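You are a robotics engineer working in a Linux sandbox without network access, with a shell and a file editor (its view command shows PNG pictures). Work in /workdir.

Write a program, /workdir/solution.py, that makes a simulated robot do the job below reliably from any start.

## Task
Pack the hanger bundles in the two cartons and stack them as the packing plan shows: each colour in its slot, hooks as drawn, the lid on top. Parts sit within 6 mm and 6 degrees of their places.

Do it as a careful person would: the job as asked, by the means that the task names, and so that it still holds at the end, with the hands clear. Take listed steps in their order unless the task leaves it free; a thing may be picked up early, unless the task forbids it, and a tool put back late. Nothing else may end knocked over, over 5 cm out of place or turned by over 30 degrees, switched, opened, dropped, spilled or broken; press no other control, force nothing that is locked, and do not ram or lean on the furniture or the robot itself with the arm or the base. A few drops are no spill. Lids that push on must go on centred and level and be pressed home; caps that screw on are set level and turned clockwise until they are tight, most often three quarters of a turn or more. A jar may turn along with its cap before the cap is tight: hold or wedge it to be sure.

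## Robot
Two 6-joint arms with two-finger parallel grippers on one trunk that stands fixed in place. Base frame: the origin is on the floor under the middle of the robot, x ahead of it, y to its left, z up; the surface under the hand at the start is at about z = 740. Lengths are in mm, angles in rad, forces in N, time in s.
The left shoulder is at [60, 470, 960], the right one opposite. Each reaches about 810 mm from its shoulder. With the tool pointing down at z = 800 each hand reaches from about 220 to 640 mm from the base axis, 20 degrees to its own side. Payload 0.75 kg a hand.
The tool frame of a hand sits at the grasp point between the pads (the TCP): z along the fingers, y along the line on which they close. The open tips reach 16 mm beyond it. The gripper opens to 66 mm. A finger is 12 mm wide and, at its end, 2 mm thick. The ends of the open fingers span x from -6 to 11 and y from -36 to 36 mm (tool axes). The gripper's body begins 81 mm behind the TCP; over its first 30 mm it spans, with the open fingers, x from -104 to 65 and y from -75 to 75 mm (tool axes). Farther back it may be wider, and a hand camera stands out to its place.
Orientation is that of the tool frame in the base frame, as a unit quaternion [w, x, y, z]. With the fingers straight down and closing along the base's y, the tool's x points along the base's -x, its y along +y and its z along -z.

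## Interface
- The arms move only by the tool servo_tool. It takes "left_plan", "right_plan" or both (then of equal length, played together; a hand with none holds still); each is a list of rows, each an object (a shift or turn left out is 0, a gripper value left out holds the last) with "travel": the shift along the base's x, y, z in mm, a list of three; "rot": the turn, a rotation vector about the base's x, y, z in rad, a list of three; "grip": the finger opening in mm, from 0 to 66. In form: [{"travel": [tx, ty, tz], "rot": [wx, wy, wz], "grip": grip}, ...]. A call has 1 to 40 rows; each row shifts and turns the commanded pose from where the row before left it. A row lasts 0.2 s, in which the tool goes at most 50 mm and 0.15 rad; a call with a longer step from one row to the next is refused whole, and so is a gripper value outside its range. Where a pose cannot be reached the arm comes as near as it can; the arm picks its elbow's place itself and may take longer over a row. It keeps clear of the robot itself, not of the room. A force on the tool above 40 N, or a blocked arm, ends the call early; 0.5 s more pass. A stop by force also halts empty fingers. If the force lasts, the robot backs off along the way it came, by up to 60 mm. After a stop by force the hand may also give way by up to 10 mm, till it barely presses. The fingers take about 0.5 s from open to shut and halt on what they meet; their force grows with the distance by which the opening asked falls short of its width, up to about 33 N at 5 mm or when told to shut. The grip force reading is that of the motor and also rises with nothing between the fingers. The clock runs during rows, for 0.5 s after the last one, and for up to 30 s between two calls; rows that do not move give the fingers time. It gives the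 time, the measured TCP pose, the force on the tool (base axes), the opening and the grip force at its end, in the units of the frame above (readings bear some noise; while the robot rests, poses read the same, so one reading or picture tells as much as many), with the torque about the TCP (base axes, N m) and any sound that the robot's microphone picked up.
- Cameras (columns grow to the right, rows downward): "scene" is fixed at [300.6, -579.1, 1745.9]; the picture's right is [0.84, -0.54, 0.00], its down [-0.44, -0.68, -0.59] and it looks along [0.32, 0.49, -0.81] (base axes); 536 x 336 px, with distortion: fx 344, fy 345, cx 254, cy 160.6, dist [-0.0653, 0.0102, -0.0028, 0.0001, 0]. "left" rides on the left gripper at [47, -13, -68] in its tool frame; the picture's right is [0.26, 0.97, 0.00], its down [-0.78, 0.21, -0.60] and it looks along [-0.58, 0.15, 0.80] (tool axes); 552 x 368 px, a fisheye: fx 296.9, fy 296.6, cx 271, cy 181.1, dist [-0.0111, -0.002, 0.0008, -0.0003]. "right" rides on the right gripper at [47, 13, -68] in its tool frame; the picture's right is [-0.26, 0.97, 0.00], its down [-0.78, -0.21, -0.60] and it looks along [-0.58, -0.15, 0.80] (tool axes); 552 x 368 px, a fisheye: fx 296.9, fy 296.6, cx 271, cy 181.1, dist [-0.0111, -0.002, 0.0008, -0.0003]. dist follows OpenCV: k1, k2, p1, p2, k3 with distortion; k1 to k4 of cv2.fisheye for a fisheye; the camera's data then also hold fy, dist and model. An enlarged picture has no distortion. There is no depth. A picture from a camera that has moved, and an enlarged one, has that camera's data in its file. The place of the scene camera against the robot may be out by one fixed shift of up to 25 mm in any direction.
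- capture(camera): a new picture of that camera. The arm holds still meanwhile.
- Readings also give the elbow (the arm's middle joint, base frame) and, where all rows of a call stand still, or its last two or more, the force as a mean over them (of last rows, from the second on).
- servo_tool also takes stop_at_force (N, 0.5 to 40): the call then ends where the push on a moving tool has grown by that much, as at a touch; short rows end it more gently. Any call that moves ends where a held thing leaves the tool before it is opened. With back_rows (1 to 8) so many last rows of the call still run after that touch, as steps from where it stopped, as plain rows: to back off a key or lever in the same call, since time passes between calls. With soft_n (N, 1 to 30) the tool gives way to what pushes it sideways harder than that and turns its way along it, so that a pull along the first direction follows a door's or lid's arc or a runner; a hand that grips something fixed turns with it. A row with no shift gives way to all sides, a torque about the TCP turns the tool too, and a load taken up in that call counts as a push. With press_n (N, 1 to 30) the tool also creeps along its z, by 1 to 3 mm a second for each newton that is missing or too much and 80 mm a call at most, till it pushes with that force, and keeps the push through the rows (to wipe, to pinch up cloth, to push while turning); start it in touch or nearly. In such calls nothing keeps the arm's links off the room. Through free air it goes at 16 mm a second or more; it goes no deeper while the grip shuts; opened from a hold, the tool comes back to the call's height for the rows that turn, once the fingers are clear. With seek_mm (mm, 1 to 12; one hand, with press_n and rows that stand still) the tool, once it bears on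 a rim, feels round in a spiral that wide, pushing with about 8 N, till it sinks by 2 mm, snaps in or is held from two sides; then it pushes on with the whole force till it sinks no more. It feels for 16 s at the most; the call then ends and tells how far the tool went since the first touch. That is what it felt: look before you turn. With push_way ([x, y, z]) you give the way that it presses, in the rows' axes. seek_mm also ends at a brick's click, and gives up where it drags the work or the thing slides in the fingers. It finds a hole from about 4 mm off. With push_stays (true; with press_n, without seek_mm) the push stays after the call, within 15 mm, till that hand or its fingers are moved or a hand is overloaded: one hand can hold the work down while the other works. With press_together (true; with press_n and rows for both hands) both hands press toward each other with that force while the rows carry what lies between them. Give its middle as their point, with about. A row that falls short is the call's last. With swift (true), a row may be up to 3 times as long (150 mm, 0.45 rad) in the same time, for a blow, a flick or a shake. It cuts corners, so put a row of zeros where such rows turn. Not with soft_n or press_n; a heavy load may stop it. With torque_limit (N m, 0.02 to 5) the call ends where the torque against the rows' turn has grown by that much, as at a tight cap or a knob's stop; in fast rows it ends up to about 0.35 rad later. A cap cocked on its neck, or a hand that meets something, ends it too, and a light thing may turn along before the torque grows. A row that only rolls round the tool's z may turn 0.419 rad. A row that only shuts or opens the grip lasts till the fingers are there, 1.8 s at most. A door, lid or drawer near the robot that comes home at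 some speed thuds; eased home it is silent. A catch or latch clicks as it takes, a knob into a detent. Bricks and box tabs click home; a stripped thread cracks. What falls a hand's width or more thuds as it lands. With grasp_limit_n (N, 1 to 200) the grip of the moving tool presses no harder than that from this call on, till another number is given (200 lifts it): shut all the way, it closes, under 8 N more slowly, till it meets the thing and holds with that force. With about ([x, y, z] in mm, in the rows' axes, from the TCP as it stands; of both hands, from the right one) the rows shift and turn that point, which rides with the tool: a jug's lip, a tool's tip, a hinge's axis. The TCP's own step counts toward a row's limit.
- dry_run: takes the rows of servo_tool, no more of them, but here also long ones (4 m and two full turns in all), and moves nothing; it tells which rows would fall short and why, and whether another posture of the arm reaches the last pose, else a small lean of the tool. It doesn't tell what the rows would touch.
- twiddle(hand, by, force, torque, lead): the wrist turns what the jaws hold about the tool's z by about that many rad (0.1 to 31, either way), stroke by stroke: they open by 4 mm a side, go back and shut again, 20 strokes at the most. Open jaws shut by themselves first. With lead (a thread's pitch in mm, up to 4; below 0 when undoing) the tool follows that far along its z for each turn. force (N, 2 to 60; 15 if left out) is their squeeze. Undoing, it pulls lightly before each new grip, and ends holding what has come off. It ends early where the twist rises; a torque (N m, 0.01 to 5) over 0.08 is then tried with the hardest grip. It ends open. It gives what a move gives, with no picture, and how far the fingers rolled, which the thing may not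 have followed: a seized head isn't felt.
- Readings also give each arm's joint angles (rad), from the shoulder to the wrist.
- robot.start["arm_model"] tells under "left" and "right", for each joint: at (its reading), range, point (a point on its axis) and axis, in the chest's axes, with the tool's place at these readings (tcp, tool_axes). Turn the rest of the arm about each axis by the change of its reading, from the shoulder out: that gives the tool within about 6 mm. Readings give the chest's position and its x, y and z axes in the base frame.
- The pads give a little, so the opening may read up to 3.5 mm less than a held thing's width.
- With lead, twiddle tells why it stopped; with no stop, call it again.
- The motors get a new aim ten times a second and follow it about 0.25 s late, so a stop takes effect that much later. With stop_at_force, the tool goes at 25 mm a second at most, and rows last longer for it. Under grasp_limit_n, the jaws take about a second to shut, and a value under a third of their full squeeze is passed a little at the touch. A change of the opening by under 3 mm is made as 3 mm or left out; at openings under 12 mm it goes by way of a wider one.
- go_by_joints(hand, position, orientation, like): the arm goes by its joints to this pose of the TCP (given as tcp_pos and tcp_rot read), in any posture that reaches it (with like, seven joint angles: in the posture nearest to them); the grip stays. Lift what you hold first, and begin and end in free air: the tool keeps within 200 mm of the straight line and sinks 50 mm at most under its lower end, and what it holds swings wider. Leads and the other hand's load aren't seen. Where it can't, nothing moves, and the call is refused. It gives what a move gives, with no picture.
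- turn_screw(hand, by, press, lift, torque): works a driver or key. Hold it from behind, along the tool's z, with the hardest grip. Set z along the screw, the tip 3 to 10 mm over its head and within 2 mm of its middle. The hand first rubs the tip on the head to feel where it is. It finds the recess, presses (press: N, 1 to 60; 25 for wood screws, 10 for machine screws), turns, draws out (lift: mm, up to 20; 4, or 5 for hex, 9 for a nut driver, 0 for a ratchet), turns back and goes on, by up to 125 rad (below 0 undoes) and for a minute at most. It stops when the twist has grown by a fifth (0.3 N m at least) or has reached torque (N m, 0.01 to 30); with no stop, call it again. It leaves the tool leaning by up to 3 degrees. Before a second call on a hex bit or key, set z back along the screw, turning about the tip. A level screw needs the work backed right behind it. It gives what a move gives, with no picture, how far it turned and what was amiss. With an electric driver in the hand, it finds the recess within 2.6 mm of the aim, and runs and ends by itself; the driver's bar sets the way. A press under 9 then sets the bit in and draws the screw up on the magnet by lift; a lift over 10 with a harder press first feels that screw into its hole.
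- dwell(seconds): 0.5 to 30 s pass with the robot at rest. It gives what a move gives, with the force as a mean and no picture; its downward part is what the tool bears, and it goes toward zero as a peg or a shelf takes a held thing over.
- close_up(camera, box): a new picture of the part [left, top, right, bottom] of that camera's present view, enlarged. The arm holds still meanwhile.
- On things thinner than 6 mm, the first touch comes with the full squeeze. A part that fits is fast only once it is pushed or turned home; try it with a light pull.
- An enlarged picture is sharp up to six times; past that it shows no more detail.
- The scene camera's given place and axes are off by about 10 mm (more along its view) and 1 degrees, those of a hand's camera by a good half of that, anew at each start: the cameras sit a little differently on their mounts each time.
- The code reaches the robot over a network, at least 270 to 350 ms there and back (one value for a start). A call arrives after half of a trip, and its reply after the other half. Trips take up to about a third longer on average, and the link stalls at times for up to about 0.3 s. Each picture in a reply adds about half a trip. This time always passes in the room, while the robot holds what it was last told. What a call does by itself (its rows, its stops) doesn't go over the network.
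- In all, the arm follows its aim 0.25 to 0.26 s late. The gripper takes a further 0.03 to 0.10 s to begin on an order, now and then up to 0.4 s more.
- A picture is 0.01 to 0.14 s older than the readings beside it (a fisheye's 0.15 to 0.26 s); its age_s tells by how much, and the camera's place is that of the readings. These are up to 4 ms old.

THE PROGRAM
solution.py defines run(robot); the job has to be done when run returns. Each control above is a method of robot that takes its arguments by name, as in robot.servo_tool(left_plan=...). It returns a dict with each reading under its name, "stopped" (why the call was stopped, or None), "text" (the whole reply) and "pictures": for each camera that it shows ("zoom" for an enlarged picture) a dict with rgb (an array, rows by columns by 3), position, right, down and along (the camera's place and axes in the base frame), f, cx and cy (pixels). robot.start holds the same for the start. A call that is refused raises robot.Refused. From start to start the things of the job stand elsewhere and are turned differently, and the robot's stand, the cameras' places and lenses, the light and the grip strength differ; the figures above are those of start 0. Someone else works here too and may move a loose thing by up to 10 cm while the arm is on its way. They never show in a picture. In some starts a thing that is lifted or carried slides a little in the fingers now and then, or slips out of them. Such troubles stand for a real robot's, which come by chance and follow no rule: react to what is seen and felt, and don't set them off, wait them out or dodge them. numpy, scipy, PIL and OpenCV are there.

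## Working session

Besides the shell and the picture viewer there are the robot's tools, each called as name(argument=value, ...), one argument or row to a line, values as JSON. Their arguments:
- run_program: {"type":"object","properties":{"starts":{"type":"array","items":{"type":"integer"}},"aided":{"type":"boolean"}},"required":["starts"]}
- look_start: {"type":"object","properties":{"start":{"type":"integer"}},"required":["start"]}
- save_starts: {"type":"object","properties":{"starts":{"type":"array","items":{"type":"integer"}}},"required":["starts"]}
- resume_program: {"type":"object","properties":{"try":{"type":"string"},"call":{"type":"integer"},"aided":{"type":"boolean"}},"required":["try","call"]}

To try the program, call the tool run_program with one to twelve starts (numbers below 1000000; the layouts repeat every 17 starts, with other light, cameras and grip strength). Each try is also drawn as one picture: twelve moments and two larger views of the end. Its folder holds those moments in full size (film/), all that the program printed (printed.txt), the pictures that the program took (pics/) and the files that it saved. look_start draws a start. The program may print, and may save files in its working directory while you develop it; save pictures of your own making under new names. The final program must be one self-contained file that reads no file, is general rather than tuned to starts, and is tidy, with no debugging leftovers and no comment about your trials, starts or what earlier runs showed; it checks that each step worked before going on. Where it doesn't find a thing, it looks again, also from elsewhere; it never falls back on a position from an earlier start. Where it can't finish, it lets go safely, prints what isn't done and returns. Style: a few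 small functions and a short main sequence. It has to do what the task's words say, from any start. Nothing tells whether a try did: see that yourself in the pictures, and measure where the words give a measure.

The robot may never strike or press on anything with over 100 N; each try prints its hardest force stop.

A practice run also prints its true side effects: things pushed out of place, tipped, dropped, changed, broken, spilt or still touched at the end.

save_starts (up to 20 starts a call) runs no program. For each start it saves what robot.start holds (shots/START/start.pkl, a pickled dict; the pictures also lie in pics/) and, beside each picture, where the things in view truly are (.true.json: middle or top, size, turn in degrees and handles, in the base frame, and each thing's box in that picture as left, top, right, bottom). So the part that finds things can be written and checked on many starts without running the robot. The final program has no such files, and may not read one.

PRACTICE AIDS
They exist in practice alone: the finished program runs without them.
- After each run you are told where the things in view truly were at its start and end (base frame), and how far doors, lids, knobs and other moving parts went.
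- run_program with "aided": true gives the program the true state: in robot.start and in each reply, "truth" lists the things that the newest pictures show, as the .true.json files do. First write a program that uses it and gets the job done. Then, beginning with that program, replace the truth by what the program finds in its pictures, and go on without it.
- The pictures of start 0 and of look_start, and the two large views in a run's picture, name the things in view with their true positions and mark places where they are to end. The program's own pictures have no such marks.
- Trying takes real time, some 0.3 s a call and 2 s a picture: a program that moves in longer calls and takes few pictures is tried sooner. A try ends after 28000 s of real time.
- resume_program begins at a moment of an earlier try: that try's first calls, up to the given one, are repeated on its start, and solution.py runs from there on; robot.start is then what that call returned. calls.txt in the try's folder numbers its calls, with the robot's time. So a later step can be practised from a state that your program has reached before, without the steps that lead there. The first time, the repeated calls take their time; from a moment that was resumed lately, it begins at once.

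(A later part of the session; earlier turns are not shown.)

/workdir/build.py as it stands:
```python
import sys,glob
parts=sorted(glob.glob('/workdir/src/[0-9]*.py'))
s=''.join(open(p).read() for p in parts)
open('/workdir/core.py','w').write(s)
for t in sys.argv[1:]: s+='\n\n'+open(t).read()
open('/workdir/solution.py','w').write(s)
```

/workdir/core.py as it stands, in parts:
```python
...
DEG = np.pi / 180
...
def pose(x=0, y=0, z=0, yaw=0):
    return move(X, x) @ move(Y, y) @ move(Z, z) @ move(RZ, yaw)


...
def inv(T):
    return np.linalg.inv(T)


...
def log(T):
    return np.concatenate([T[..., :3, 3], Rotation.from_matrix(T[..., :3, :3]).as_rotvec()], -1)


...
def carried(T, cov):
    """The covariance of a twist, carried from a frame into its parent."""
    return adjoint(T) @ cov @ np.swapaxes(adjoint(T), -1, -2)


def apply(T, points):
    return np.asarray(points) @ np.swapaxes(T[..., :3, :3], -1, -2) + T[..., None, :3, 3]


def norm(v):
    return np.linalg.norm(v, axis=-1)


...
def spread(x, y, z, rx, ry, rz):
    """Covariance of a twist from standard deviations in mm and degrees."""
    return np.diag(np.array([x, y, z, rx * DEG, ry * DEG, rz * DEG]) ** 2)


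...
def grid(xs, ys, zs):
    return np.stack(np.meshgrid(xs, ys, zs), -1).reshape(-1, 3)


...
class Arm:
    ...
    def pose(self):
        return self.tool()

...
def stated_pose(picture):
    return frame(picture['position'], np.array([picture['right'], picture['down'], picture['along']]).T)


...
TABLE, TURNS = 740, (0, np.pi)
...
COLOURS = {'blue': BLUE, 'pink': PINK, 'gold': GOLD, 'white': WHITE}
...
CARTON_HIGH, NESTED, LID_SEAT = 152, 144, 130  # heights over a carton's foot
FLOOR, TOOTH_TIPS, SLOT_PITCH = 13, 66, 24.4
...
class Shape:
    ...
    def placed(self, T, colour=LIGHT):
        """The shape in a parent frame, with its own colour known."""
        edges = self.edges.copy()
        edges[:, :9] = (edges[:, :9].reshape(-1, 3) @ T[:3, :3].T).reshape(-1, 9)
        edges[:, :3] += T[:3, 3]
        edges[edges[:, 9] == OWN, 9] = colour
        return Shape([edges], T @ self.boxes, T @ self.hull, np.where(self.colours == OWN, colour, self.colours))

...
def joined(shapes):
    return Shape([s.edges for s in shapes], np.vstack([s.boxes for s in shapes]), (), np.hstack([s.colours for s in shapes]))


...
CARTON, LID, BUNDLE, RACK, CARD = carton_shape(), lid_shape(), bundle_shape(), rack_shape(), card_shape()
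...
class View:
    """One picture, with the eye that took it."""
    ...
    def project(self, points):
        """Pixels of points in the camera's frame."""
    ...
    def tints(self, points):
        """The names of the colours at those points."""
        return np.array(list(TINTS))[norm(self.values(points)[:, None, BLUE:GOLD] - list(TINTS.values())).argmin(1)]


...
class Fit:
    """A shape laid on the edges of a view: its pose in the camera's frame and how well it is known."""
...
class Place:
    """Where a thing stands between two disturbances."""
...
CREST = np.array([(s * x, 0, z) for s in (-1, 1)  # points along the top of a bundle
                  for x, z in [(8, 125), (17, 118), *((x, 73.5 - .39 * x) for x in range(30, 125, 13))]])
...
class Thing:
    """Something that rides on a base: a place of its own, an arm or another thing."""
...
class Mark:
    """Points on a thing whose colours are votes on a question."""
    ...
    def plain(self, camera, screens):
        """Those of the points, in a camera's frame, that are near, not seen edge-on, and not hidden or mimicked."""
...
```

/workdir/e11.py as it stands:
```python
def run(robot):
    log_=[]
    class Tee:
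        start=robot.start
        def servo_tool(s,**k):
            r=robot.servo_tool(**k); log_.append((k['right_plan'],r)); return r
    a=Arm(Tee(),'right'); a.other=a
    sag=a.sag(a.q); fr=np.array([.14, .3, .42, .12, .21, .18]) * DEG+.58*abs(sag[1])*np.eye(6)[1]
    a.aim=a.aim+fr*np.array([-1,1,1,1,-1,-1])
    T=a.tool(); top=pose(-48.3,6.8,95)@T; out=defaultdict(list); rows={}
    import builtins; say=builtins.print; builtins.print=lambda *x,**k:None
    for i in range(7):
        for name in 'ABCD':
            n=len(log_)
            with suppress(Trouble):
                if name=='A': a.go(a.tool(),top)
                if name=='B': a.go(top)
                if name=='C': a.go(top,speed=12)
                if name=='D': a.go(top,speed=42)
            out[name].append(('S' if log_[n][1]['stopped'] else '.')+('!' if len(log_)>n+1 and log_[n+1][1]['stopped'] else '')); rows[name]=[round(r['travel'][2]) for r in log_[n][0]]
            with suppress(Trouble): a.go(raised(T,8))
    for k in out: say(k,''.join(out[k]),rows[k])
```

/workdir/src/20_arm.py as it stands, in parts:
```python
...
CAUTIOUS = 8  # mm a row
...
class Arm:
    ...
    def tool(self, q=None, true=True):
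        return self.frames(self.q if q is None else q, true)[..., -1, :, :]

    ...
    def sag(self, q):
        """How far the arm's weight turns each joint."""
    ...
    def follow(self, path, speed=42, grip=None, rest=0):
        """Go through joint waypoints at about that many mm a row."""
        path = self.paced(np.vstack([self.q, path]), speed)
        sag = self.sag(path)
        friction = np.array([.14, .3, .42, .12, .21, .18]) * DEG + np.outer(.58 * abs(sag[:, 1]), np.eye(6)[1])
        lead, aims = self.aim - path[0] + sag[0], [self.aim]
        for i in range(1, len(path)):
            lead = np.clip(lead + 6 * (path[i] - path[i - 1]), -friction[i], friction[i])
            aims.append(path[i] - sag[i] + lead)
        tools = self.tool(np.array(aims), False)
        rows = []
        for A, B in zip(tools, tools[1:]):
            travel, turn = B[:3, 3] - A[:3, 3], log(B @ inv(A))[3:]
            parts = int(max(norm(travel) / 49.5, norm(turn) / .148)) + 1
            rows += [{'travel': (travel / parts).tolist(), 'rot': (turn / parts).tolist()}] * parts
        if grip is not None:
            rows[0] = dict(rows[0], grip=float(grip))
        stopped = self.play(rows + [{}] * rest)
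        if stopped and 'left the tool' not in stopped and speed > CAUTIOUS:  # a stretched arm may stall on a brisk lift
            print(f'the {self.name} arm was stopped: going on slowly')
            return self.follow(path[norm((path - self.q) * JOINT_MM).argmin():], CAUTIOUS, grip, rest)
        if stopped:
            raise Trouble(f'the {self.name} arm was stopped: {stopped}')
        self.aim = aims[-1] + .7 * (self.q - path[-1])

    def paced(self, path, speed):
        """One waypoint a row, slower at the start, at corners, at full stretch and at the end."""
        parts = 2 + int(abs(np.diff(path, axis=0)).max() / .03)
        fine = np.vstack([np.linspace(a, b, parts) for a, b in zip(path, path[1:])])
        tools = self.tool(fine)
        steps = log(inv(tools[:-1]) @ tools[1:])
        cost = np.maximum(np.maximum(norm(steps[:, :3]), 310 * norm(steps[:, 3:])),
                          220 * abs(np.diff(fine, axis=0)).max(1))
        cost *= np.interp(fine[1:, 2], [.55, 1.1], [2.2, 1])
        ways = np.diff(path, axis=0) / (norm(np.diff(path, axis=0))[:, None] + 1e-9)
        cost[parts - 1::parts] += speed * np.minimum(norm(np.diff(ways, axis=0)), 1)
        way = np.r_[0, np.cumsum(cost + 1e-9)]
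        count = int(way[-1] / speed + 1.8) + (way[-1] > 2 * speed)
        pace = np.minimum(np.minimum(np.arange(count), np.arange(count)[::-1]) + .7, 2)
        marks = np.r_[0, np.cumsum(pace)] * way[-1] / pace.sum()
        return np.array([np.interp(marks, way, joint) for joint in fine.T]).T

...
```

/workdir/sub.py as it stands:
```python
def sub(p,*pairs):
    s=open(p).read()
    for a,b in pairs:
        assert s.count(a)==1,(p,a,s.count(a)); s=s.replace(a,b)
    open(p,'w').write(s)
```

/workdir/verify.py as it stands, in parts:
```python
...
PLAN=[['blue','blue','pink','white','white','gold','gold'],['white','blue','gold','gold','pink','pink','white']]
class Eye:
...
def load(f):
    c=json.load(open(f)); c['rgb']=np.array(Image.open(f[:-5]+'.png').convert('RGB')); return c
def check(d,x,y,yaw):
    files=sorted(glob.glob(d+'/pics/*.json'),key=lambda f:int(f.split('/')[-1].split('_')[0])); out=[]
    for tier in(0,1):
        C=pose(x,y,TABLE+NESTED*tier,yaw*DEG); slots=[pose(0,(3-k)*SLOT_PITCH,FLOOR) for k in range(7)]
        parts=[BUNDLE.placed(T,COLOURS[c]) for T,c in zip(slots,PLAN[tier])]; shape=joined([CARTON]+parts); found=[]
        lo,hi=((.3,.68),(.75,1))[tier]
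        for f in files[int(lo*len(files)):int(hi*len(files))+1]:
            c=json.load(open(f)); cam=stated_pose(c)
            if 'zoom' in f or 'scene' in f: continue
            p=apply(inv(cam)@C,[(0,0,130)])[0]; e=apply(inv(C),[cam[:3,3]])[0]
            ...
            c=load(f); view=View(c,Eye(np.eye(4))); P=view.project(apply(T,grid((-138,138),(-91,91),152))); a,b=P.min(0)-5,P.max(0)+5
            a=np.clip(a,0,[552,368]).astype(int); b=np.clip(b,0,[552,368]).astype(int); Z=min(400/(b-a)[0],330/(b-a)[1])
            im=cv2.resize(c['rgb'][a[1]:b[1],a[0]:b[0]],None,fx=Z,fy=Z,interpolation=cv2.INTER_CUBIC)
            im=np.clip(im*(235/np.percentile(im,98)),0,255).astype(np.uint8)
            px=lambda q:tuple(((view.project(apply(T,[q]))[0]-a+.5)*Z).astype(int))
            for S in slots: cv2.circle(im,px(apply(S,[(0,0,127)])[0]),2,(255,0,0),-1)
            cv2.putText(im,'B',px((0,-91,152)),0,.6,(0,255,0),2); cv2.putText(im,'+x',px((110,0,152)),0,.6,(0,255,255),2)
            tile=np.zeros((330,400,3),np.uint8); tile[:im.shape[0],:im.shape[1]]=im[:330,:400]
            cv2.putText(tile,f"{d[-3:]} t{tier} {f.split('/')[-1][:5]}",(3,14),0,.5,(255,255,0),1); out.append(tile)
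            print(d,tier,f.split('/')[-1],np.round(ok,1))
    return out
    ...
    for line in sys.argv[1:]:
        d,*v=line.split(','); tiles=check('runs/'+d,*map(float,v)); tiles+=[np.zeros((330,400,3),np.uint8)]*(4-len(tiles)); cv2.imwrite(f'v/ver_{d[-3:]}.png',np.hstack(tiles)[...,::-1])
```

resume_program(
  try="032_start142",
  call=167,
)

```text
start 142: the program ran to its end; ended at 541 s after 63 calls; force stops 4, the hardest at 40 N; side effects: order bundle is still touched; order bundle does not stay where it was left; picture: runs/042_start142/film.png
truly, at the start (base frame, mm): yellow banded carton middle [537.0, 116.0, 816.0], turned -14.0 degrees; green banded carton middle [755.0, -236.0, 816.0], turned -59.0 degrees; carton lid middle [705.0, 433.0, 765.0], turned -91.0 degrees; gold hanger bundle middle [409.0, -195.0, 808.0], turned -96.0 degrees; gold hanger bundle middle [427.0, 415.0, 808.0], turned -97.0 degrees; white hanger bundle middle [495.0, -205.0, 808.0], turned -96.0 degrees; white hanger bundle middle [514.0, 404.0, 808.0], turned 83.0 degrees; pink hanger bundle middle [370.0, 422.0, 808.0], turned -97.0 degrees; blue hanger bundle middle [351.0, -189.0, 808.0], turned -96.0 degrees; blue hanger bundle middle [466.0, -202.0, 808.0], turned -96.0 degrees; white hanger bundle middle [456.0, 411.0, 808.0], turned -97.0 degrees; pink hanger bundle middle [524.0, -208.0, 808.0], turned -96.0 degrees; pink hanger bundle middle [543.0, 400.0, 808.0], turned -97.0 degrees; gold hanger bundle middle [399.0, 418.0, 808.0], turned 83.0 degrees; gold hanger bundle middle [438.0, -198.0, 808.0], turned 84.0 degrees; blue hanger bundle middle [485.0, 408.0, 808.0], turned -97.0 degrees
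truly, at the end (base frame, mm): yellow banded carton middle [410.0, 106.0, 816.0], turned -99.0 degrees; green banded carton middle [755.0, -236.0, 816.0], turned -59.0 degrees; carton lid middle [705.0, 433.0, 765.0], turned -91.0 degrees; gold hanger bundle middle [409.0, -195.0, 808.0], turned -96.0 degrees; gold hanger bundle middle [427.0, 415.0, 808.0], turned -97.0 degrees; white hanger bundle middle [495.0, -205.0, 808.0], turned -96.0 degrees; white hanger bundle middle [514.0, 404.0, 808.0], turned 83.0 degrees; pink hanger bundle middle [370.0, 422.0, 808.0], turned -97.0 degrees; blue hanger bundle middle [461.0, 99.0, 890.0], turned -99.0 degrees; blue hanger bundle middle [482.0, 97.0, 817.0], turned -99.0 degrees; white hanger bundle middle [456.0, 411.0, 808.0], turned -97.0 degrees; pink hanger bundle middle [524.0, -208.0, 808.0], turned -96.0 degrees; pink hanger bundle middle [543.0, 400.0, 808.0], turned -97.0 degrees; gold hanger bundle middle [399.0, 418.0, 808.0], turned 83.0 degrees; gold hanger bundle middle [438.0, -198.0, 808.0], turned 84.0 degrees; blue hanger bundle middle [485.0, 408.0, 808.0], turned -97.0 degrees
A SS..S.S [-1, 11, 31, 12, 12, 11, 17, 13, 10, 4]
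B ....... [33, 10, 12, 12, 15, 14, 12, 10, 4]
C ....... [19, 18, 6, 6, 7, 6, 6, 10, 9, 6, 6, 6, 6, 5, 2]
D ...SSS. [37, 15, 19, 25, 15, 7]
```

```bash
cd /workdir; cat > /tmp/ed.py <<'E'
from sub import sub
sub('src/20_arm.py',("""        tools = self.tool(np.array(aims), False)
        rows = []
        for A, B in zip(tools, tools[1:]):
            travel, turn = B[:3, 3] - A[:3, 3], log(B @ inv(A))[3:]
            parts = int(max(norm(travel) / 49.5, norm(turn) / .148)) + 1
            rows += [{'travel': (travel / parts).tolist(), 'rot': (turn / parts).tolist()}] * parts
        if grip is not None:
""","""        rows = self.rows(np.array(aims))
        if grip is not None:
"""),("speed > CAUTIOUS:  # a stretched arm may stall on a brisk lift","speed > CAUTIOUS:"),
("""    def paced(self, path, speed):
""","""    def rows(self, aims):
        \"\"\"Rows through joint aims, short enough to be taken and not to stall a heavily loaded shoulder as it lifts.\"\"\"
        tools, rows = self.tool(aims, False), []
        lifts = -np.diff(aims[:, 1]) / np.interp(self.sag(aims[1:])[:, 1] / DEG, [1.6, 2], [5, 1.1]) / DEG
        for A, B, lift in zip(tools, tools[1:], lifts):
            travel, turn = B[:3, 3] - A[:3, 3], log(B @ inv(A))[3:]
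            parts = int(max(norm(travel) / 49.5, norm(turn) / .148, lift)) + 1
            rows += [{'travel': (travel / parts).tolist(), 'rot': (turn / parts).tolist()}] * parts
        return rows

    def paced(self, path, speed):
"""))
E
PYTHONPATH=. python3 /tmp/ed.py; sed -i "s/for name in 'ABCD'/for name in 'AD'/; s/range(7)/range(9)/" e11.py; python3 build.py e11.py; sed -n '/def follow/,/def paced/p' src/20_arm.py
```

```text
    def follow(self, path, speed=42, grip=None, rest=0):
        """Go through joint waypoints at about that many mm a row."""
        path = self.paced(np.vstack([self.q, path]), speed)
        sag = self.sag(path)
        friction = np.array([.14, .3, .42, .12, .21, .18]) * DEG + np.outer(.58 * abs(sag[:, 1]), np.eye(6)[1])
        lead, aims = self.aim - path[0] + sag[0], [self.aim]
        for i in range(1, len(path)):
            lead = np.clip(lead + 6 * (path[i] - path[i - 1]), -friction[i], friction[i])
            aims.append(path[i] - sag[i] + lead)
        rows = self.rows(np.array(aims))
        if grip is not None:
            rows[0] = dict(rows[0], grip=float(grip))
        stopped = self.play(rows + [{}] * rest)
        if stopped and 'left the tool' not in stopped and speed > CAUTIOUS:
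            print(f'the {self.name} arm was stopped: going on slowly')
            return self.follow(path[norm((path - self.q) * JOINT_MM).argmin():], CAUTIOUS, grip, rest)
        if stopped:
            raise Trouble(f'the {self.name} arm was stopped: {stopped}')
        self.aim = aims[-1] + .7 * (self.q - path[-1])

    def rows(self, aims):
        """Rows through joint aims, short enough to be taken and not to stall a heavily loaded shoulder as it lifts."""
        tools, rows = self.tool(aims, False), []
        lifts = -np.diff(aims[:, 1]) / np.interp(self.sag(aims[1:])[:, 1] / DEG, [1.6, 2], [5, 1.1]) / DEG
        for A, B, lift in zip(tools, tools[1:], lifts):
            travel, turn = B[:3, 3] - A[:3, 3], log(B @ inv(A))[3:]
            parts = int(max(norm(travel) / 49.5, norm(turn) / .148, lift)) + 1
            rows += [{'travel': (travel / parts).tolist(), 'rot': (turn / parts).tolist()}] * parts
        return rows

    def paced(self, path, speed):
```

resume_program(
  try="032_start142",
  call=167,
)

```text
start 142: the program ran to its end; ended at 463 s after 36 calls; force stops 0; side effects: order bundle is still touched; picture: runs/043_start142/film.png
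truly, at the start (base frame, mm): yellow banded carton middle [537.0, 116.0, 816.0], turned -14.0 degrees; green banded carton middle [755.0, -236.0, 816.0], turned -59.0 degrees; carton lid middle [705.0, 433.0, 765.0], turned -91.0 degrees; gold hanger bundle middle [409.0, -195.0, 808.0], turned -96.0 degrees; gold hanger bundle middle [427.0, 415.0, 808.0], turned -97.0 degrees; white hanger bundle middle [495.0, -205.0, 808.0], turned -96.0 degrees; white hanger bundle middle [514.0, 404.0, 808.0], turned 83.0 degrees; pink hanger bundle middle [370.0, 422.0, 808.0], turned -97.0 degrees; blue hanger bundle middle [351.0, -189.0, 808.0], turned -96.0 degrees; blue hanger bundle middle [466.0, -202.0, 808.0], turned -96.0 degrees; white hanger bundle middle [456.0, 411.0, 808.0], turned -97.0 degrees; pink hanger bundle middle [524.0, -208.0, 808.0], turned -96.0 degrees; pink hanger bundle middle [543.0, 400.0, 808.0], turned -97.0 degrees; gold hanger bundle middle [399.0, 418.0, 808.0], turned 83.0 degrees; gold hanger bundle middle [438.0, -198.0, 808.0], turned 84.0 degrees; blue hanger bundle middle [485.0, 408.0, 808.0], turned -97.0 degrees
truly, at the end (base frame, mm): yellow banded carton middle [411.0, 106.0, 816.0], turned -98.0 degrees; green banded carton middle [755.0, -236.0, 816.0], turned -59.0 degrees; carton lid middle [705.0, 433.0, 765.0], turned -91.0 degrees; gold hanger bundle middle [409.0, -195.0, 808.0], turned -96.0 degrees; gold hanger bundle middle [427.0, 415.0, 808.0], turned -97.0 degrees; white hanger bundle middle [495.0, -205.0, 808.0], turned -96.0 degrees; white hanger bundle middle [514.0, 404.0, 808.0], turned 83.0 degrees; pink hanger bundle middle [370.0, 422.0, 808.0], turned -97.0 degrees; blue hanger bundle middle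 [460.0, 100.0, 888.0], turned -98.0 degrees; blue hanger bundle middle [483.0, 98.0, 817.0], turned -98.0 degrees; white hanger bundle middle [456.0, 411.0, 808.0], turned -97.0 degrees; pink hanger bundle middle [524.0, -208.0, 808.0], turned -96.0 degrees; pink hanger bundle middle [543.0, 400.0, 808.0], turned -97.0 degrees; gold hanger bundle middle [399.0, 418.0, 808.0], turned 83.0 degrees; gold hanger bundle middle [438.0, -198.0, 808.0], turned 84.0 degrees; blue hanger bundle middle [485.0, 408.0, 808.0], turned -97.0 degrees
A ......... [0, 6, 9, 9, 9, 9, 6, 6, 6, 6, 16, 12, 11, 9, 4]
D ......... [9, 9, 9, 9, 7, 7, 9, 9, 13, 13, 15, 8]
```

```bash
cd /workdir; python3 build.py; cp solution.py final_d.py; python3 -c "import solution"; diff final_c.py final_d.py; awk 'length>130' solution.py | wc -l
```

```text
156a157,158
> JOINT_MM = np.array([450, 450, 350, 130, 190, 110])  # how far a rad of each joint moves the hand
> CAUTIOUS = 8  # mm a row
257,262c259
<         tools = self.tool(np.array(aims), False)
<         rows = []
<         for A, B in zip(tools, tools[1:]):
<             travel, turn = B[:3, 3] - A[:3, 3], log(B @ inv(A))[3:]
<             parts = int(max(norm(travel) / 49.5, norm(turn) / .148)) + 1
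<             rows += [{'travel': (travel / parts).tolist(), 'rot': (turn / parts).tolist()}] * parts
---
>         rows = self.rows(np.array(aims))
265a263,265
>         if stopped and 'left the tool' not in stopped and speed > CAUTIOUS:
>             print(f'the {self.name} arm was stopped: going on slowly')
>             return self.follow(path[norm((path - self.q) * JOINT_MM).argmin():], CAUTIOUS, grip, rest)
269a270,279
>     def rows(self, aims):
>         """Rows through joint aims, short enough to be taken and not to stall a heavily loaded shoulder as it lifts."""
>         tools, rows = self.tool(aims, False), []
>         lifts = -np.diff(aims[:, 1]) / np.interp(self.sag(aims[1:])[:, 1] / DEG, [1.6, 2], [5, 1.1]) / DEG
>         for A, B, lift in zip(tools, tools[1:], lifts):
>             travel, turn = B[:3, 3] - A[:3, 3], log(B @ inv(A))[3:]
>             parts = int(max(norm(travel) / 49.5, norm(turn) / .148, lift)) + 1
>             rows += [{'travel': (travel / parts).tolist(), 'rot': (turn / parts).tolist()}] * parts
>         return rows
> 
815d824
< JOINT_MM = np.array([450, 450, 350, 130, 190, 110])
1619a1629
>                 clear = scene.open_way(thing, Station(thing, hover=0)).poses()[2]
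1621c1631,1633
<                     arm.go(scene.open_way(thing, Station(thing, hover=0)).poses()[2] @ inv(thing.offset))
---
>                     arm.go(clear @ inv(thing.offset))
>                 if (clear - thing.pose())[2, 3] > 2 * MARGIN:
>                     return  # still down between other things, it would drag them along
0
```

run_program(
  starts=[133,144,145,146,147,148,149,152,153,154,155,159],
)

```text
start 133: the program ran to its end; ended at 1091 s after 575 calls; force stops 0; side effects: none; picture: runs/044_start133/film.png
truly, at the start (base frame, mm): yellow banded carton middle [517.0, 49.0, 816.0], turned -5.0 degrees; green banded carton middle [706.0, -291.0, 816.0], turned 129.0 degrees; carton lid middle [648.0, 386.0, 765.0], turned -88.0 degrees; gold hanger bundle middle [370.0, -300.0, 808.0], turned -94.0 degrees; gold hanger bundle middle [374.0, 407.0, 808.0], turned -97.0 degrees; white hanger bundle middle [457.0, -306.0, 808.0], turned -94.0 degrees; white hanger bundle middle [461.0, 397.0, 808.0], turned 83.0 degrees; pink hanger bundle middle [317.0, 414.0, 808.0], turned -97.0 degrees; blue hanger bundle middle [312.0, -296.0, 808.0], turned -94.0 degrees; blue hanger bundle middle [428.0, -304.0, 808.0], turned -94.0 degrees; white hanger bundle middle [403.0, 404.0, 808.0], turned -97.0 degrees; pink hanger bundle middle [486.0, -308.0, 808.0], turned -94.0 degrees; pink hanger bundle middle [489.0, 394.0, 808.0], turned -97.0 degrees; gold hanger bundle middle [345.0, 411.0, 808.0], turned 83.0 degrees; gold hanger bundle middle [399.0, -302.0, 808.0], turned 86.0 degrees; blue hanger bundle middle [432.0, 401.0, 808.0], turned -97.0 degrees
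truly, at the end (base frame, mm): yellow banded carton middle [363.0, 26.0, 816.0], turned -90.0 degrees; green banded carton middle [362.0, 27.0, 960.0], turned -90.0 degrees; carton lid middle [363.0, 28.0, 1039.0], turned -90.0 degrees; bundle holder middle [403.0, 404.0, 766.0], turned -97.0 degrees; bundle holder middle [399.0, -302.0, 766.0], turned -94.0 degrees

start 144: the program ran to its end; ended at 1352 s after 676 calls; force stops 0; side effects: none; picture: runs/044_start144/film.png
truly, at the start (base frame, mm): yellow banded carton middle [412.0, -53.0, 816.0], turned -73.0 degrees; green banded carton middle [756.0, -164.0, 816.0], turned -84.0 degrees; carton lid middle [599.0, 335.0, 765.0], turned -79.0 degrees; gold hanger bundle middle [363.0, -388.0, 808.0], turned -98.0 degrees; gold hanger bundle middle [307.0, 301.0, 808.0], turned -96.0 degrees; white hanger bundle middle [449.0, -400.0, 808.0], turned -98.0 degrees; white hanger bundle middle [393.0, 292.0, 808.0], turned 84.0 degrees; pink hanger bundle middle [249.0, 308.0, 808.0], turned -96.0 degrees; blue hanger bundle middle [305.0, -380.0, 808.0], turned -98.0 degrees; blue hanger bundle middle [420.0, -396.0, 808.0], turned -98.0 degrees; white hanger bundle middle [335.0, 298.0, 808.0], turned -96.0 degrees; pink hanger bundle middle [478.0, -404.0, 808.0], turned -98.0 degrees; pink hanger bundle middle [422.0, 288.0, 808.0], turned -96.0 degrees; gold hanger bundle middle [278.0, 304.0, 808.0], turned 84.0 degrees; gold hanger bundle middle [391.0, -392.0, 808.0], turned 82.0 degrees; blue hanger bundle middle [364.0, 295.0, 808.0], turned -96.0 degrees
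truly, at the end (base frame, mm): yellow banded carton middle [311.0, -8.0, 816.0], turned 90.0 degrees; green banded carton middle [312.0, -7.0, 960.0], turned 90.0 degrees; carton lid middle [313.0, -5.0, 1039.0], turned -90.0 degrees; bundle holder middle [391.0, -392.0, 766.0], turned -98.0 degrees; bundle holder middle [335.0, 298.0, 766.0], turned -96.0 degrees
the lower carton is not seen where it should be: trying again
the lower carton is not seen where it should be: trying again

start 145: the program ran to its end; ended at 988 s after 509 calls; force stops 0; side effects: none; picture: runs/044_start145/film.png
truly, at the start (base frame, mm): yellow banded carton middle [572.0, -22.0, 816.0], turned -165.0 degrees; green banded carton middle [705.0, -400.0, 816.0], turned -81.0 degrees; carton lid middle [694.0, 310.0, 765.0], turned -91.0 degrees; gold hanger bundle middle [422.0, -299.0, 808.0], turned -92.0 degrees; gold hanger bundle middle [419.0, 275.0, 808.0], turned -96.0 degrees; white hanger bundle middle [509.0, -302.0, 808.0], turned -92.0 degrees; white hanger bundle middle [505.0, 266.0, 808.0], turned 84.0 degrees; pink hanger bundle middle [361.0, 281.0, 808.0], turned -96.0 degrees; blue hanger bundle middle [364.0, -296.0, 808.0], turned -92.0 degrees; blue hanger bundle middle [480.0, -301.0, 808.0], turned -92.0 degrees; white hanger bundle middle [448.0, 272.0, 808.0], turned -96.0 degrees; pink hanger bundle middle [538.0, -303.0, 808.0], turned -92.0 degrees; pink hanger bundle middle [534.0, 264.0, 808.0], turned -96.0 degrees; gold hanger bundle middle [390.0, 278.0, 808.0], turned 84.0 degrees; gold hanger bundle middle [451.0, -300.0, 808.0], turned 88.0 degrees; blue hanger bundle middle [477.0, 269.0, 808.0], turned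 -96.0 degrees
truly, at the end (base frame, mm): yellow banded carton middle [400.0, -15.0, 816.0], turned -90.0 degrees; green banded carton middle [400.0, -16.0, 960.0], turned -90.0 degrees; carton lid middle [399.0, -14.0, 1039.0], turned -90.0 degrees

start 146: the program ran to its end; ended at 995 s after 512 calls; force stops 0; side effects: none; picture: runs/044_start146/film.png
truly, at the start (base frame, mm): yellow banded carton middle [601.0, 156.0, 816.0], turned -177.0 degrees; green banded carton middle [650.0, -288.0, 816.0], turned -113.0 degrees; carton lid middle [574.0, 460.0, 765.0], turned -89.0 degrees; gold hanger bundle middle [339.0, -177.0, 808.0], turned -98.0 degrees; gold hanger bundle middle [317.0, 417.0, 808.0], turned -91.0 degrees; white hanger bundle middle [425.0, -189.0, 808.0], turned -98.0 degrees; white hanger bundle middle [404.0, 416.0, 808.0], turned 89.0 degrees; pink hanger bundle middle [259.0, 418.0, 808.0], turned -91.0 degrees; blue hanger bundle middle [281.0, -169.0, 808.0], turned -98.0 degrees; blue hanger bundle middle [396.0, -185.0, 808.0], turned -98.0 degrees; white hanger bundle middle [346.0, 417.0, 808.0], turned -91.0 degrees; pink hanger bundle middle [453.0, -194.0, 808.0], turned -98.0 degrees; pink hanger bundle middle [433.0, 416.0, 808.0], turned -91.0 degrees; gold hanger bundle middle [288.0, 417.0, 808.0], turned 89.0 degrees; gold hanger bundle middle [367.0, -181.0, 808.0], turned 82.0 degrees; blue hanger bundle middle [375.0, 417.0, 808.0], turned -91.0 degrees
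truly, at the end (base frame, mm): yellow banded carton middle [343.0, 117.0, 816.0], turned -99.0 degrees; green banded carton middle [343.0, 118.0, 960.0], turned -99.0 degrees; carton lid middle [343.0, 119.0, 1039.0], turned 80.0 degrees; bundle holder middle [346.0, 417.0, 766.0], turned -91.0 degrees

start 147: the program ran to its end; ended at 1226 s after 624 calls; force stops 0; side effects: none; picture: runs/044_start147/film.png
truly, at the start (base frame, mm): yellow banded carton middle [497.0, 29.0, 816.0], turned 169.0 degrees; green banded carton middle [777.0, -282.0, 816.0], turned -97.0 degrees; carton lid middle [632.0, 383.0, 765.0], turned -90.0 degrees; gold hanger bundle middle [347.0, -346.0, 808.0], turned -89.0 degrees; gold hanger bundle middle [370.0, 353.0, 808.0], turned -87.0 degrees; white hanger bundle middle [434.0, -345.0, 808.0], turned -89.0 degrees; white hanger bundle middle [457.0, 358.0, 808.0], turned 93.0 degrees; pink hanger bundle middle [312.0, 350.0, 808.0], turned -87.0 degrees; blue hanger bundle middle [289.0, -347.0, 808.0], turned -89.0 degrees; blue hanger bundle middle [405.0, -345.0, 808.0], turned -89.0 degrees; white hanger bundle middle [399.0, 354.0, 808.0], turned -87.0 degrees; pink hanger bundle middle [463.0, -345.0, 808.0], turned -89.0 degrees; pink hanger bundle middle [486.0, 359.0, 808.0], turned -87.0 degrees; gold hanger bundle middle [341.0, 351.0, 808.0], turned 93.0 degrees; gold hanger bundle middle [376.0, -346.0, 808.0], turned 91.0 degrees; blue hanger bundle middle [428.0, 356.0, 808.0], turned -87.0 degrees
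truly, at the end (base frame, mm): yellow banded carton middle [349.0, 41.0, 816.0], turned 90.0 degrees; green banded carton middle [350.0, 42.0, 960.0], turned 90.0 degrees; carton lid middle [350.0, 44.0, 1039.0], turned -90.0 degrees; bundle holder middle [376.0, -346.0, 766.0], turned -89.0 degrees; bundle holder middle [399.0, 354.0, 766.0], turned -87.0 degrees
the lower carton is not seen where it should be: trying again
the left arm was stopped: stopped in row 3 (left hand): the held thing left the tool; the commanded pose is now the measured one: trying again
the gold bundle has slid in the fingers: trying again

start 148: the program ran to its end; ended at 944 s after 506 calls; force stops 0; side effects: none; picture: runs/044_start148/film.png
truly, at the start (base frame, mm): yellow banded carton middle [566.0, 101.0, 816.0], turned 80.0 degrees; green banded carton middle [668.0, -238.0, 816.0], turned -60.0 degrees; carton lid middle [606.0, 447.0, 765.0], turned -84.0 degrees; gold hanger bundle middle [346.0, -233.0, 808.0], turned -98.0 degrees; gold hanger bundle middle [328.0, 404.0, 808.0], turned -84.0 degrees; white hanger bundle middle [432.0, -246.0, 808.0], turned -98.0 degrees; white hanger bundle middle [415.0, 413.0, 808.0], turned 96.0 degrees; pink hanger bundle middle [270.0, 397.0, 808.0], turned -84.0 degrees; blue hanger bundle middle [288.0, -225.0, 808.0], turned -98.0 degrees; blue hanger bundle middle [403.0, -242.0, 808.0], turned -98.0 degrees; white hanger bundle middle [357.0, 407.0, 808.0], turned -84.0 degrees; pink hanger bundle middle [461.0, -250.0, 808.0], turned -98.0 degrees; pink hanger bundle middle [443.0, 416.0, 808.0], turned -84.0 degrees; gold hanger bundle middle [299.0, 400.0, 808.0], turned 96.0 degrees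; gold hanger bundle middle [375.0, -238.0, 808.0], turned 82.0 degrees; blue hanger bundle middle [386.0, 410.0, 808.0], turned -84.0 degrees
truly, at the end (base frame, mm): yellow banded carton middle [323.0, 64.0, 816.0], turned -90.0 degrees; green banded carton middle [322.0, 63.0, 960.0], turned -90.0 degrees; carton lid middle [323.0, 62.0, 1039.0], turned -90.0 degrees; bundle holder middle [357.0, 407.0, 766.0], turned -84.0 degrees

start 149: the program ran to its end; ended at 1164 s after 608 calls; force stops 0; side effects: none; picture: runs/044_start149/film.png
truly, at the start (base frame, mm): yellow banded carton middle [583.0, -12.0, 816.0], turned -174.0 degrees; green banded carton middle [780.0, -329.0, 816.0], turned 30.0 degrees; carton lid middle [641.0, 287.0, 765.0], turned -90.0 degrees; gold hanger bundle middle [410.0, -335.0, 808.0], turned -84.0 degrees; gold hanger bundle middle [382.0, 299.0, 808.0], turned -92.0 degrees; white hanger bundle middle [497.0, -326.0, 808.0], turned -84.0 degrees; white hanger bundle middle [469.0, 296.0, 808.0], turned 88.0 degrees; pink hanger bundle middle [324.0, 301.0, 808.0], turned -92.0 degrees; blue hanger bundle middle [353.0, -341.0, 808.0], turned -84.0 degrees; blue hanger bundle middle [468.0, -329.0, 808.0], turned -84.0 degrees; white hanger bundle middle [411.0, 298.0, 808.0], turned -92.0 degrees; pink hanger bundle middle [526.0, -323.0, 808.0], turned -84.0 degrees; pink hanger bundle middle [498.0, 295.0, 808.0], turned -92.0 degrees; gold hanger bundle middle [353.0, 300.0, 808.0], turned 88.0 degrees; gold hanger bundle middle [439.0, -332.0, 808.0], turned 96.0 degrees; blue hanger bundle middle [440.0, 297.0, 808.0], turned -92.0 degrees
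truly, at the end (base frame, mm): yellow banded carton middle [384.0, 6.0, 816.0], turned -91.0 degrees; green banded carton middle [383.0, 7.0, 960.0], turned -91.0 degrees; carton lid middle [384.0, 8.0, 1039.0], turned -90.0 degrees; bundle holder middle [439.0, -332.0, 766.0], turned -84.0 degrees; bundle holder middle [411.0, 298.0, 766.0], turned -92.0 degrees
the right arm was stopped: stopped in row 7 (right hand): the held thing left the tool; the commanded pose is now the measured one: trying again
the white bundle has slid in the fingers: trying again

start 152: the program ran to its end; ended at 1003 s after 522 calls; force stops 0; side effects: none; picture: runs/044_start152/film.png
truly, at the start (base frame, mm): yellow banded carton middle [517.0, 75.0, 816.0], turned 5.0 degrees; green banded carton middle [775.0, -243.0, 816.0], turned -88.0 degrees; carton lid middle [640.0, 412.0, 765.0], turned -88.0 degrees; gold hanger bundle middle [391.0, -241.0, 808.0], turned -88.0 degrees; gold hanger bundle middle [353.0, 469.0, 808.0], turned -92.0 degrees; white hanger bundle middle [478.0, -238.0, 808.0], turned -88.0 degrees; white hanger bundle middle [439.0, 466.0, 808.0], turned 88.0 degrees; pink hanger bundle middle [295.0, 471.0, 808.0], turned -92.0 degrees; blue hanger bundle middle [333.0, -242.0, 808.0], turned -88.0 degrees; blue hanger bundle middle [449.0, -239.0, 808.0], turned -88.0 degrees; white hanger bundle middle [381.0, 468.0, 808.0], turned -92.0 degrees; pink hanger bundle middle [507.0, -237.0, 808.0], turned -88.0 degrees; pink hanger bundle middle [468.0, 465.0, 808.0], turned -92.0 degrees; gold hanger bundle middle [324.0, 470.0, 808.0], turned 88.0 degrees; gold hanger bundle middle [420.0, -240.0, 808.0], turned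 92.0 degrees; blue hanger bundle middle [410.0, 467.0, 808.0], turned -92.0 degrees
truly, at the end (base frame, mm): yellow banded carton middle [357.0, 53.0, 816.0], turned -90.0 degrees; green banded carton middle [358.0, 53.0, 960.0], turned -90.0 degrees; carton lid middle [359.0, 52.0, 1039.0], turned -90.0 degrees; bundle holder middle [381.0, 468.0, 766.0], turned -92.0 degrees
the gold bundle has slid in the fingers: trying again

start 153: the program ran to its end; ended at 1092 s after 577 calls; force stops 0; side effects: none; picture: runs/044_start153/film.png
truly, at the start (base frame, mm): yellow banded carton middle [590.0, 69.0, 816.0], turned -27.0 degrees; green banded carton middle [794.0, -288.0, 816.0], turned 55.0 degrees; carton lid middle [690.0, 390.0, 765.0], turned -90.0 degrees; gold hanger bundle middle [427.0, -243.0, 808.0], turned -86.0 degrees; gold hanger bundle middle [415.0, 412.0, 808.0], turned -100.0 degrees; white hanger bundle middle [514.0, -236.0, 808.0], turned -86.0 degrees; white hanger bundle middle [501.0, 397.0, 808.0], turned 80.0 degrees; pink hanger bundle middle [358.0, 422.0, 808.0], turned -100.0 degrees; blue hanger bundle middle [369.0, -248.0, 808.0], turned -86.0 degrees; blue hanger bundle middle [485.0, -239.0, 808.0], turned -86.0 degrees; white hanger bundle middle [444.0, 407.0, 808.0], turned -100.0 degrees; pink hanger bundle middle [543.0, -234.0, 808.0], turned -86.0 degrees; pink hanger bundle middle [530.0, 392.0, 808.0], turned -100.0 degrees; gold hanger bundle middle [387.0, 417.0, 808.0], turned 80.0 degrees; gold hanger bundle middle [456.0, -241.0, 808.0], turned 94.0 degrees; blue hanger bundle middle [473.0, 402.0, 808.0], turned -100.0 degrees
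truly, at the end (base frame, mm): yellow banded carton middle [401.0, 66.0, 816.0], turned -92.0 degrees; green banded carton middle [400.0, 66.0, 960.0], turned -92.0 degrees; carton lid middle [402.0, 66.0, 1039.0], turned -92.0 degrees; gold hanger bundle middle [425.0, 66.0, 961.0], turned -92.0 degrees; white hanger bundle middle [473.0, 65.0, 961.0], turned -92.0 degrees; pink hanger bundle middle [351.0, 67.0, 961.0], turned -92.0 degrees; white hanger bundle middle [329.0, 67.0, 961.0], turned -92.0 degrees; pink hanger bundle middle [377.0, 67.0, 961.0], turned -92.0 degrees; gold hanger bundle middle [400.0, 66.0, 961.0], turned -92.0 degrees; blue hanger bundle middle [449.0, 66.0, 961.0], turned -92.0 degrees; bundle holder middle [444.0, 407.0, 766.0], turned -100.0 degrees
the lower carton is not seen where it should be: trying again
the blue bundle has slid in the fingers: trying again

start 154: the program ran to its end; ended at 1169 s after 607 calls; force stops 0; side effects: none; picture: runs/044_start154/film.png
truly, at the start (base frame, mm): yellow banded carton middle [410.0, -49.0, 816.0], turned 1.0 degrees; green banded carton middle [675.0, -346.0, 816.0], turned 66.0 degrees; carton lid middle [646.0, 253.0, 765.0], turned -95.0 degrees; gold hanger bundle middle [352.0, -350.0, 808.0], turned -91.0 degrees; gold hanger bundle middle [364.0, 233.0, 808.0], turned -95.0 degrees; white hanger bundle middle [439.0, -352.0, 808.0], turned -91.0 degrees; white hanger bundle middle [450.0, 225.0, 808.0], turned 85.0 degrees; pink hanger bundle middle [306.0, 238.0, 808.0], turned -95.0 degrees; blue hanger bundle middle [294.0, -349.0, 808.0], turned -91.0 degrees; blue hanger bundle middle [410.0, -351.0, 808.0], turned -91.0 degrees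; white hanger bundle middle [393.0, 230.0, 808.0], turned -95.0 degrees; pink hanger bundle middle [468.0, -352.0, 808.0], turned -91.0 degrees; pink hanger bundle middle [479.0, 223.0, 808.0], turned -95.0 degrees; gold hanger bundle middle [335.0, 235.0, 808.0], turned 85.0 degrees; gold hanger bundle middle [381.0, -350.0, 808.0], turned 89.0 degrees; blue hanger bundle middle [422.0, 228.0, 808.0], turned -95.0 degrees
truly, at the end (base frame, mm): yellow banded carton middle [347.0, -59.0, 816.0], turned -89.0 degrees; green banded carton middle [347.0, -59.0, 960.0], turned -89.0 degrees; carton lid middle [347.0, -59.0, 1039.0], turned -89.0 degrees; bundle holder middle [381.0, -350.0, 766.0], turned -91.0 degrees
the gold bundle has slid in the fingers: trying again

start 155: the program ran to its end; ended at 1064 s after 525 calls; force stops 0; side effects: none; picture: runs/044_start155/film.png
truly, at the start (base frame, mm): yellow banded carton middle [460.0, 22.0, 816.0], turned 168.0 degrees; green banded carton middle [752.0, -280.0, 816.0], turned 154.0 degrees; carton lid middle [589.0, 387.0, 765.0], turned -91.0 degrees; gold hanger bundle middle [352.0, -293.0, 808.0], turned -90.0 degrees; gold hanger bundle middle [311.0, 397.0, 808.0], turned -82.0 degrees; white hanger bundle middle [439.0, -294.0, 808.0], turned -90.0 degrees; white hanger bundle middle [397.0, 410.0, 808.0], turned 98.0 degrees; pink hanger bundle middle [253.0, 388.0, 808.0], turned -82.0 degrees; blue hanger bundle middle [294.0, -293.0, 808.0], turned -90.0 degrees; blue hanger bundle middle [410.0, -293.0, 808.0], turned -90.0 degrees; white hanger bundle middle [339.0, 401.0, 808.0], turned -82.0 degrees; pink hanger bundle middle [468.0, -294.0, 808.0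], turned -90.0 degrees; pink hanger bundle middle [426.0, 414.0, 808.0], turned -82.0 degrees; gold hanger bundle middle [282.0, 393.0, 808.0], turned 98.0 degrees; gold hanger bundle middle [381.0, -293.0, 808.0], turned 90.0 degrees; blue hanger bundle middle [368.0, 406.0, 808.0], turned -82.0 degrees
truly, at the end (base frame, mm): yellow banded carton middle [311.0, 46.0, 816.0], turned 90.0 degrees; green banded carton middle [312.0, 46.0, 960.0], turned 90.0 degrees; carton lid middle [313.0, 45.0, 1039.0], turned -90.0 degrees; gold hanger bundle middle [288.0, 49.0, 961.0], turned 90.0 degrees; white hanger bundle middle [239.0, 49.0, 961.0], turned 90.0 degrees; pink hanger bundle middle [361.0, 46.0, 961.0], turned 90.0 degrees; white hanger bundle middle [385.0, 45.0, 961.0], turned 90.0 degrees; pink hanger bundle middle [336.0, 47.0, 961.0], turned 90.0 degrees; gold hanger bundle middle [313.0, 49.0, 961.0], turned 90.0 degrees; blue hanger bundle middle [264.0, 50.0, 961.0], turned 90.0 degrees; bundle holder middle [339.0, 401.0, 766.0], turned -82.0 degrees; bundle holder middle [381.0, -293.0, 766.0], turned -90.0 degrees

start 159: the program ran to its end; ended at 1297 s after 666 calls; force stops 0; side effects: none; picture: runs/044_start159/film.png
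truly, at the start (base frame, mm): yellow banded carton middle [537.0, 116.0, 816.0], turned -14.0 degrees; green banded carton middle [755.0, -236.0, 816.0], turned -59.0 degrees; carton lid middle [705.0, 433.0, 765.0], turned -91.0 degrees; gold hanger bundle middle [409.0, -195.0, 808.0], turned -96.0 degrees; gold hanger bundle middle [427.0, 415.0, 808.0], turned -97.0 degrees; white hanger bundle middle [495.0, -205.0, 808.0], turned -96.0 degrees; white hanger bundle middle [514.0, 404.0, 808.0], turned 83.0 degrees; pink hanger bundle middle [370.0, 422.0, 808.0], turned -97.0 degrees; blue hanger bundle middle [351.0, -189.0, 808.0], turned -96.0 degrees; blue hanger bundle middle [466.0, -202.0, 808.0], turned -96.0 degrees; white hanger bundle middle [456.0, 411.0, 808.0], turned -97.0 degrees; pink hanger bundle middle [524.0, -208.0, 808.0], turned -96.0 degrees; pink hanger bundle middle [543.0, 400.0, 808.0], turned -97.0 degrees; gold hanger bundle middle [399.0, 418.0, 808.0], turned 83.0 degrees; gold hanger bundle middle [438.0, -198.0, 808.0], turned 84.0 degrees; blue hanger bundle middle [485.0, 408.0, 808.0], turned -97.0 degrees
truly, at the end (base frame, mm): yellow banded carton middle [404.0, 92.0, 816.0], turned -96.0 degrees; green banded carton middle [404.0, 92.0, 960.0], turned -96.0 degrees; carton lid middle [403.0, 93.0, 1039.0], turned -96.0 degrees; bundle holder middle [456.0, 411.0, 766.0], turned -97.0 degrees
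the lower carton is not seen where it should be: trying again
the upper carton is not in the hand: trying again
the blue bundle does not go in: trying again
```

```bash
cd /workdir; export OMP_NUM_THREADS=1
cat > verify2.py <<'E'
"""verify2.py run,x,y,yaw: the last good picture of each full carton, as the program confirmed its last bundle"""
from verify import *
def last_views(d,x,y,yaw):
    files=sorted(glob.glob(d+'/pics/*.json'),key=lambda f:int(f.split('/')[-1].split('_')[0])); out=[]
    for tier in(0,1):
        C=pose(x,y,TABLE+NESTED*tier,yaw*DEG); slots=[pose(0,(3-k)*SLOT_PITCH,FLOOR) for k in range(7)]
        shape=joined([CARTON]+[BUNDLE.placed(T,COLOURS[c]) for T,c in zip(slots,PLAN[tier])]); found=[]
        lo,hi=((.35,.72),(.8,1))[tier]
        for n,f in list(enumerate(files))[int(lo*len(files)):int(hi*len(files))+1]:
            if 'zoom' in f or 'scene' in f: continue
            c=json.load(open(f)); cam=stated_pose(c)
            p=apply(inv(cam)@C,[(0,0,130)])[0]; e=apply(inv(C),[cam[:3,3]])[0]
            if p[2]<.68*norm(p) or e[2]<200 or norm(p)>520 or norm(e[:2])>2.2*(e[2]-130): continue
            view=View(load(f),Eye(cam)); guess=inv(cam)@C
            fit=Fit(view,shape,guess,carried(inv(guess),spread(8,8,8,3.5,3.5,3.5))+spread(4,4,2,.5,.5,1))
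            if not fit.count: continue
            ok=[]
            for T,c_ in zip(slots,PLAN[tier]):
                pts=Mark(Thing('',BUNDLE,Place(fit.pose@T,np.eye(6))),CREST).plain(np.eye(4),fit.pose@shape.boxes)
                t=Counter(view.tints(pts)) if len(pts) else Counter(); ok.append(t[c_]/max(2,t.total()))
            found.append((n,f,fit.pose,ok))
        good=[t for t in found if sorted(t[3])[1]>=.5] or found
        n,f,T,ok=good[-1]
        c=load(f); view=View(c,Eye(np.eye(4))); P=view.project(apply(T,grid((-138,138),(-91,91),152))); a,b=P.min(0)-5,P.max(0)+5
        a=np.clip(a,0,[552,368]).astype(int); b=np.clip(b,0,[552,368]).astype(int); Z=min(400/(b-a)[0],300/(b-a)[1])
        im=cv2.resize(c['rgb'][a[1]:b[1],a[0]:b[0]],None,fx=Z,fy=Z,interpolation=cv2.INTER_CUBIC)
        im=np.clip(im*(235/np.percentile(im,98)),0,255).astype(np.uint8)
        px=lambda q:tuple(((view.project(apply(T,[q]))[0]-a+.5)*Z).astype(int))
        for S in slots: cv2.circle(im,px(apply(S,[(0,0,127)])[0]),2,(255,0,0),-1)
        cv2.putText(im,'B',px((0,-91,152)),0,.6,(0,255,0),2); cv2.putText(im,'+x',px((110,0,152)),0,.6,(0,255,255),2)
        tile=np.zeros((300,400,3),np.uint8); tile[:im.shape[0],:im.shape[1]]=im[:300,:400]
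        cv2.putText(tile,f"{d[-3:]} t{tier} {f.split('/')[-1][:5]}",(3,14),0,.5,(255,255,0),1); out.append(tile); print(d,tier,f.split('/')[-1],np.round(ok,1))
    return out
for line in sys.argv[1:]:
    d,*v=line.split(','); cv2.imwrite(f'v/ver_{d[-3:]}.png',np.hstack(last_views('runs/'+d,*map(float,v)))[...,::-1])
E
(python3 verify2.py 044_start133,363,26,-90 044_start144,311,-8,90 044_start145,400,-15,-90 044_start146,343,117,-99 044_start147,349,41,90 044_start148,323,64,-90 > o1.txt 2>&1 & python3 verify2.py 044_start149,384,6,-91 044_start152,357,53,-90 044_start153,401,66,-92 044_start154,347,-59,-89 044_start155,311,46,90 044_start159,404,92,-96 > o2.txt 2>&1; wait); cat o1.txt o2.txt
python3 - <<'E'
import cv2,numpy as np
for name,ids in(('a',[133,144,145,146,147,148]),('b',[149,152,153,154,155,159])):
    I=[cv2.imread(f'v/ver_{i}.png') for i in ids]; cv2.imwrite(f'v/verall_{name}.png',np.vstack([np.hstack(I[k:k+2]) for k in(0,2,4)]))
E
```

```text
runs/044_start133 0 371_right.json [1. 1. 1. 1. 1. 1. 1.]
runs/044_start133 1 605_left.json [1.  1.  1.  0.8 1.  1.  1. ]
runs/044_start144 0 490_left.json [0.7 0.9 1.  1.  1.  0.5 0.6]
runs/044_start144 1 708_left.json [1.  1.  0.6 0.8 1.  1.  1. ]
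runs/044_start145 0 275_right.json [1. 1. 1. 1. 1. 1. 1.]
runs/044_start145 1 538_left.json [1.  0.7 1.  0.5 1.  1.  1. ]
runs/044_start146 0 314_right.json [0.8 0.8 1.  1.  1.  1.  1. ]
runs/044_start146 1 538_left.json [1. 1. 1. 1. 1. 1. 1.]
runs/044_start147 0 339_right.json [1.  0.9 1.  1.  1.  0.9 1. ]
runs/044_start147 1 645_left.json [1.  0.7 1.  1.  1.  0.9 1. ]
runs/044_start148 0 302_right.json [0.9 1.  1.  1.  1.  1.  1. ]
runs/044_start148 1 530_left.json [1.  0.9 1.  1.  1.  0.9 1. ]
runs/044_start149 0 337_right.json [1.  1.  1.  1.  1.  0.9 0. ]
runs/044_start149 1 635_left.json [0.9 0.8 0.5 0.8 1.  0.7 1. ]
runs/044_start152 0 304_right.json [0.9 0.9 1.  1.  1.  1.  1. ]
runs/044_start152 1 547_left.json [1.  1.  0.9 1.  1.  1.  1. ]
runs/044_start153 0 358_right.json [0.9 1.  0.9 1.  1.  1.  1. ]
runs/044_start153 1 605_left.json [1.  0.7 0.9 1.  1.  0.6 1. ]
runs/044_start154 0 332_right.json [1.  0.9 0.9 0.9 1.  0.6 0.7]
runs/044_start154 1 634_left.json [1.  0.8 1.  0.5 1.  1.  1. ]
runs/044_start155 0 298_right.json [0.9 0.9 0.9 0.9 1.  0.8 0.9]
runs/044_start155 1 550_left.json [0.9 0.9 0.6 0.6 0.9 1.  1. ]
runs/044_start159 0 344_right.json [0.6 0.7 0.8 1.  1.  1.  1. ]
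runs/044_start159 1 692_left.json [1.  1.  0.8 1.  1.  1.  1. ]
```

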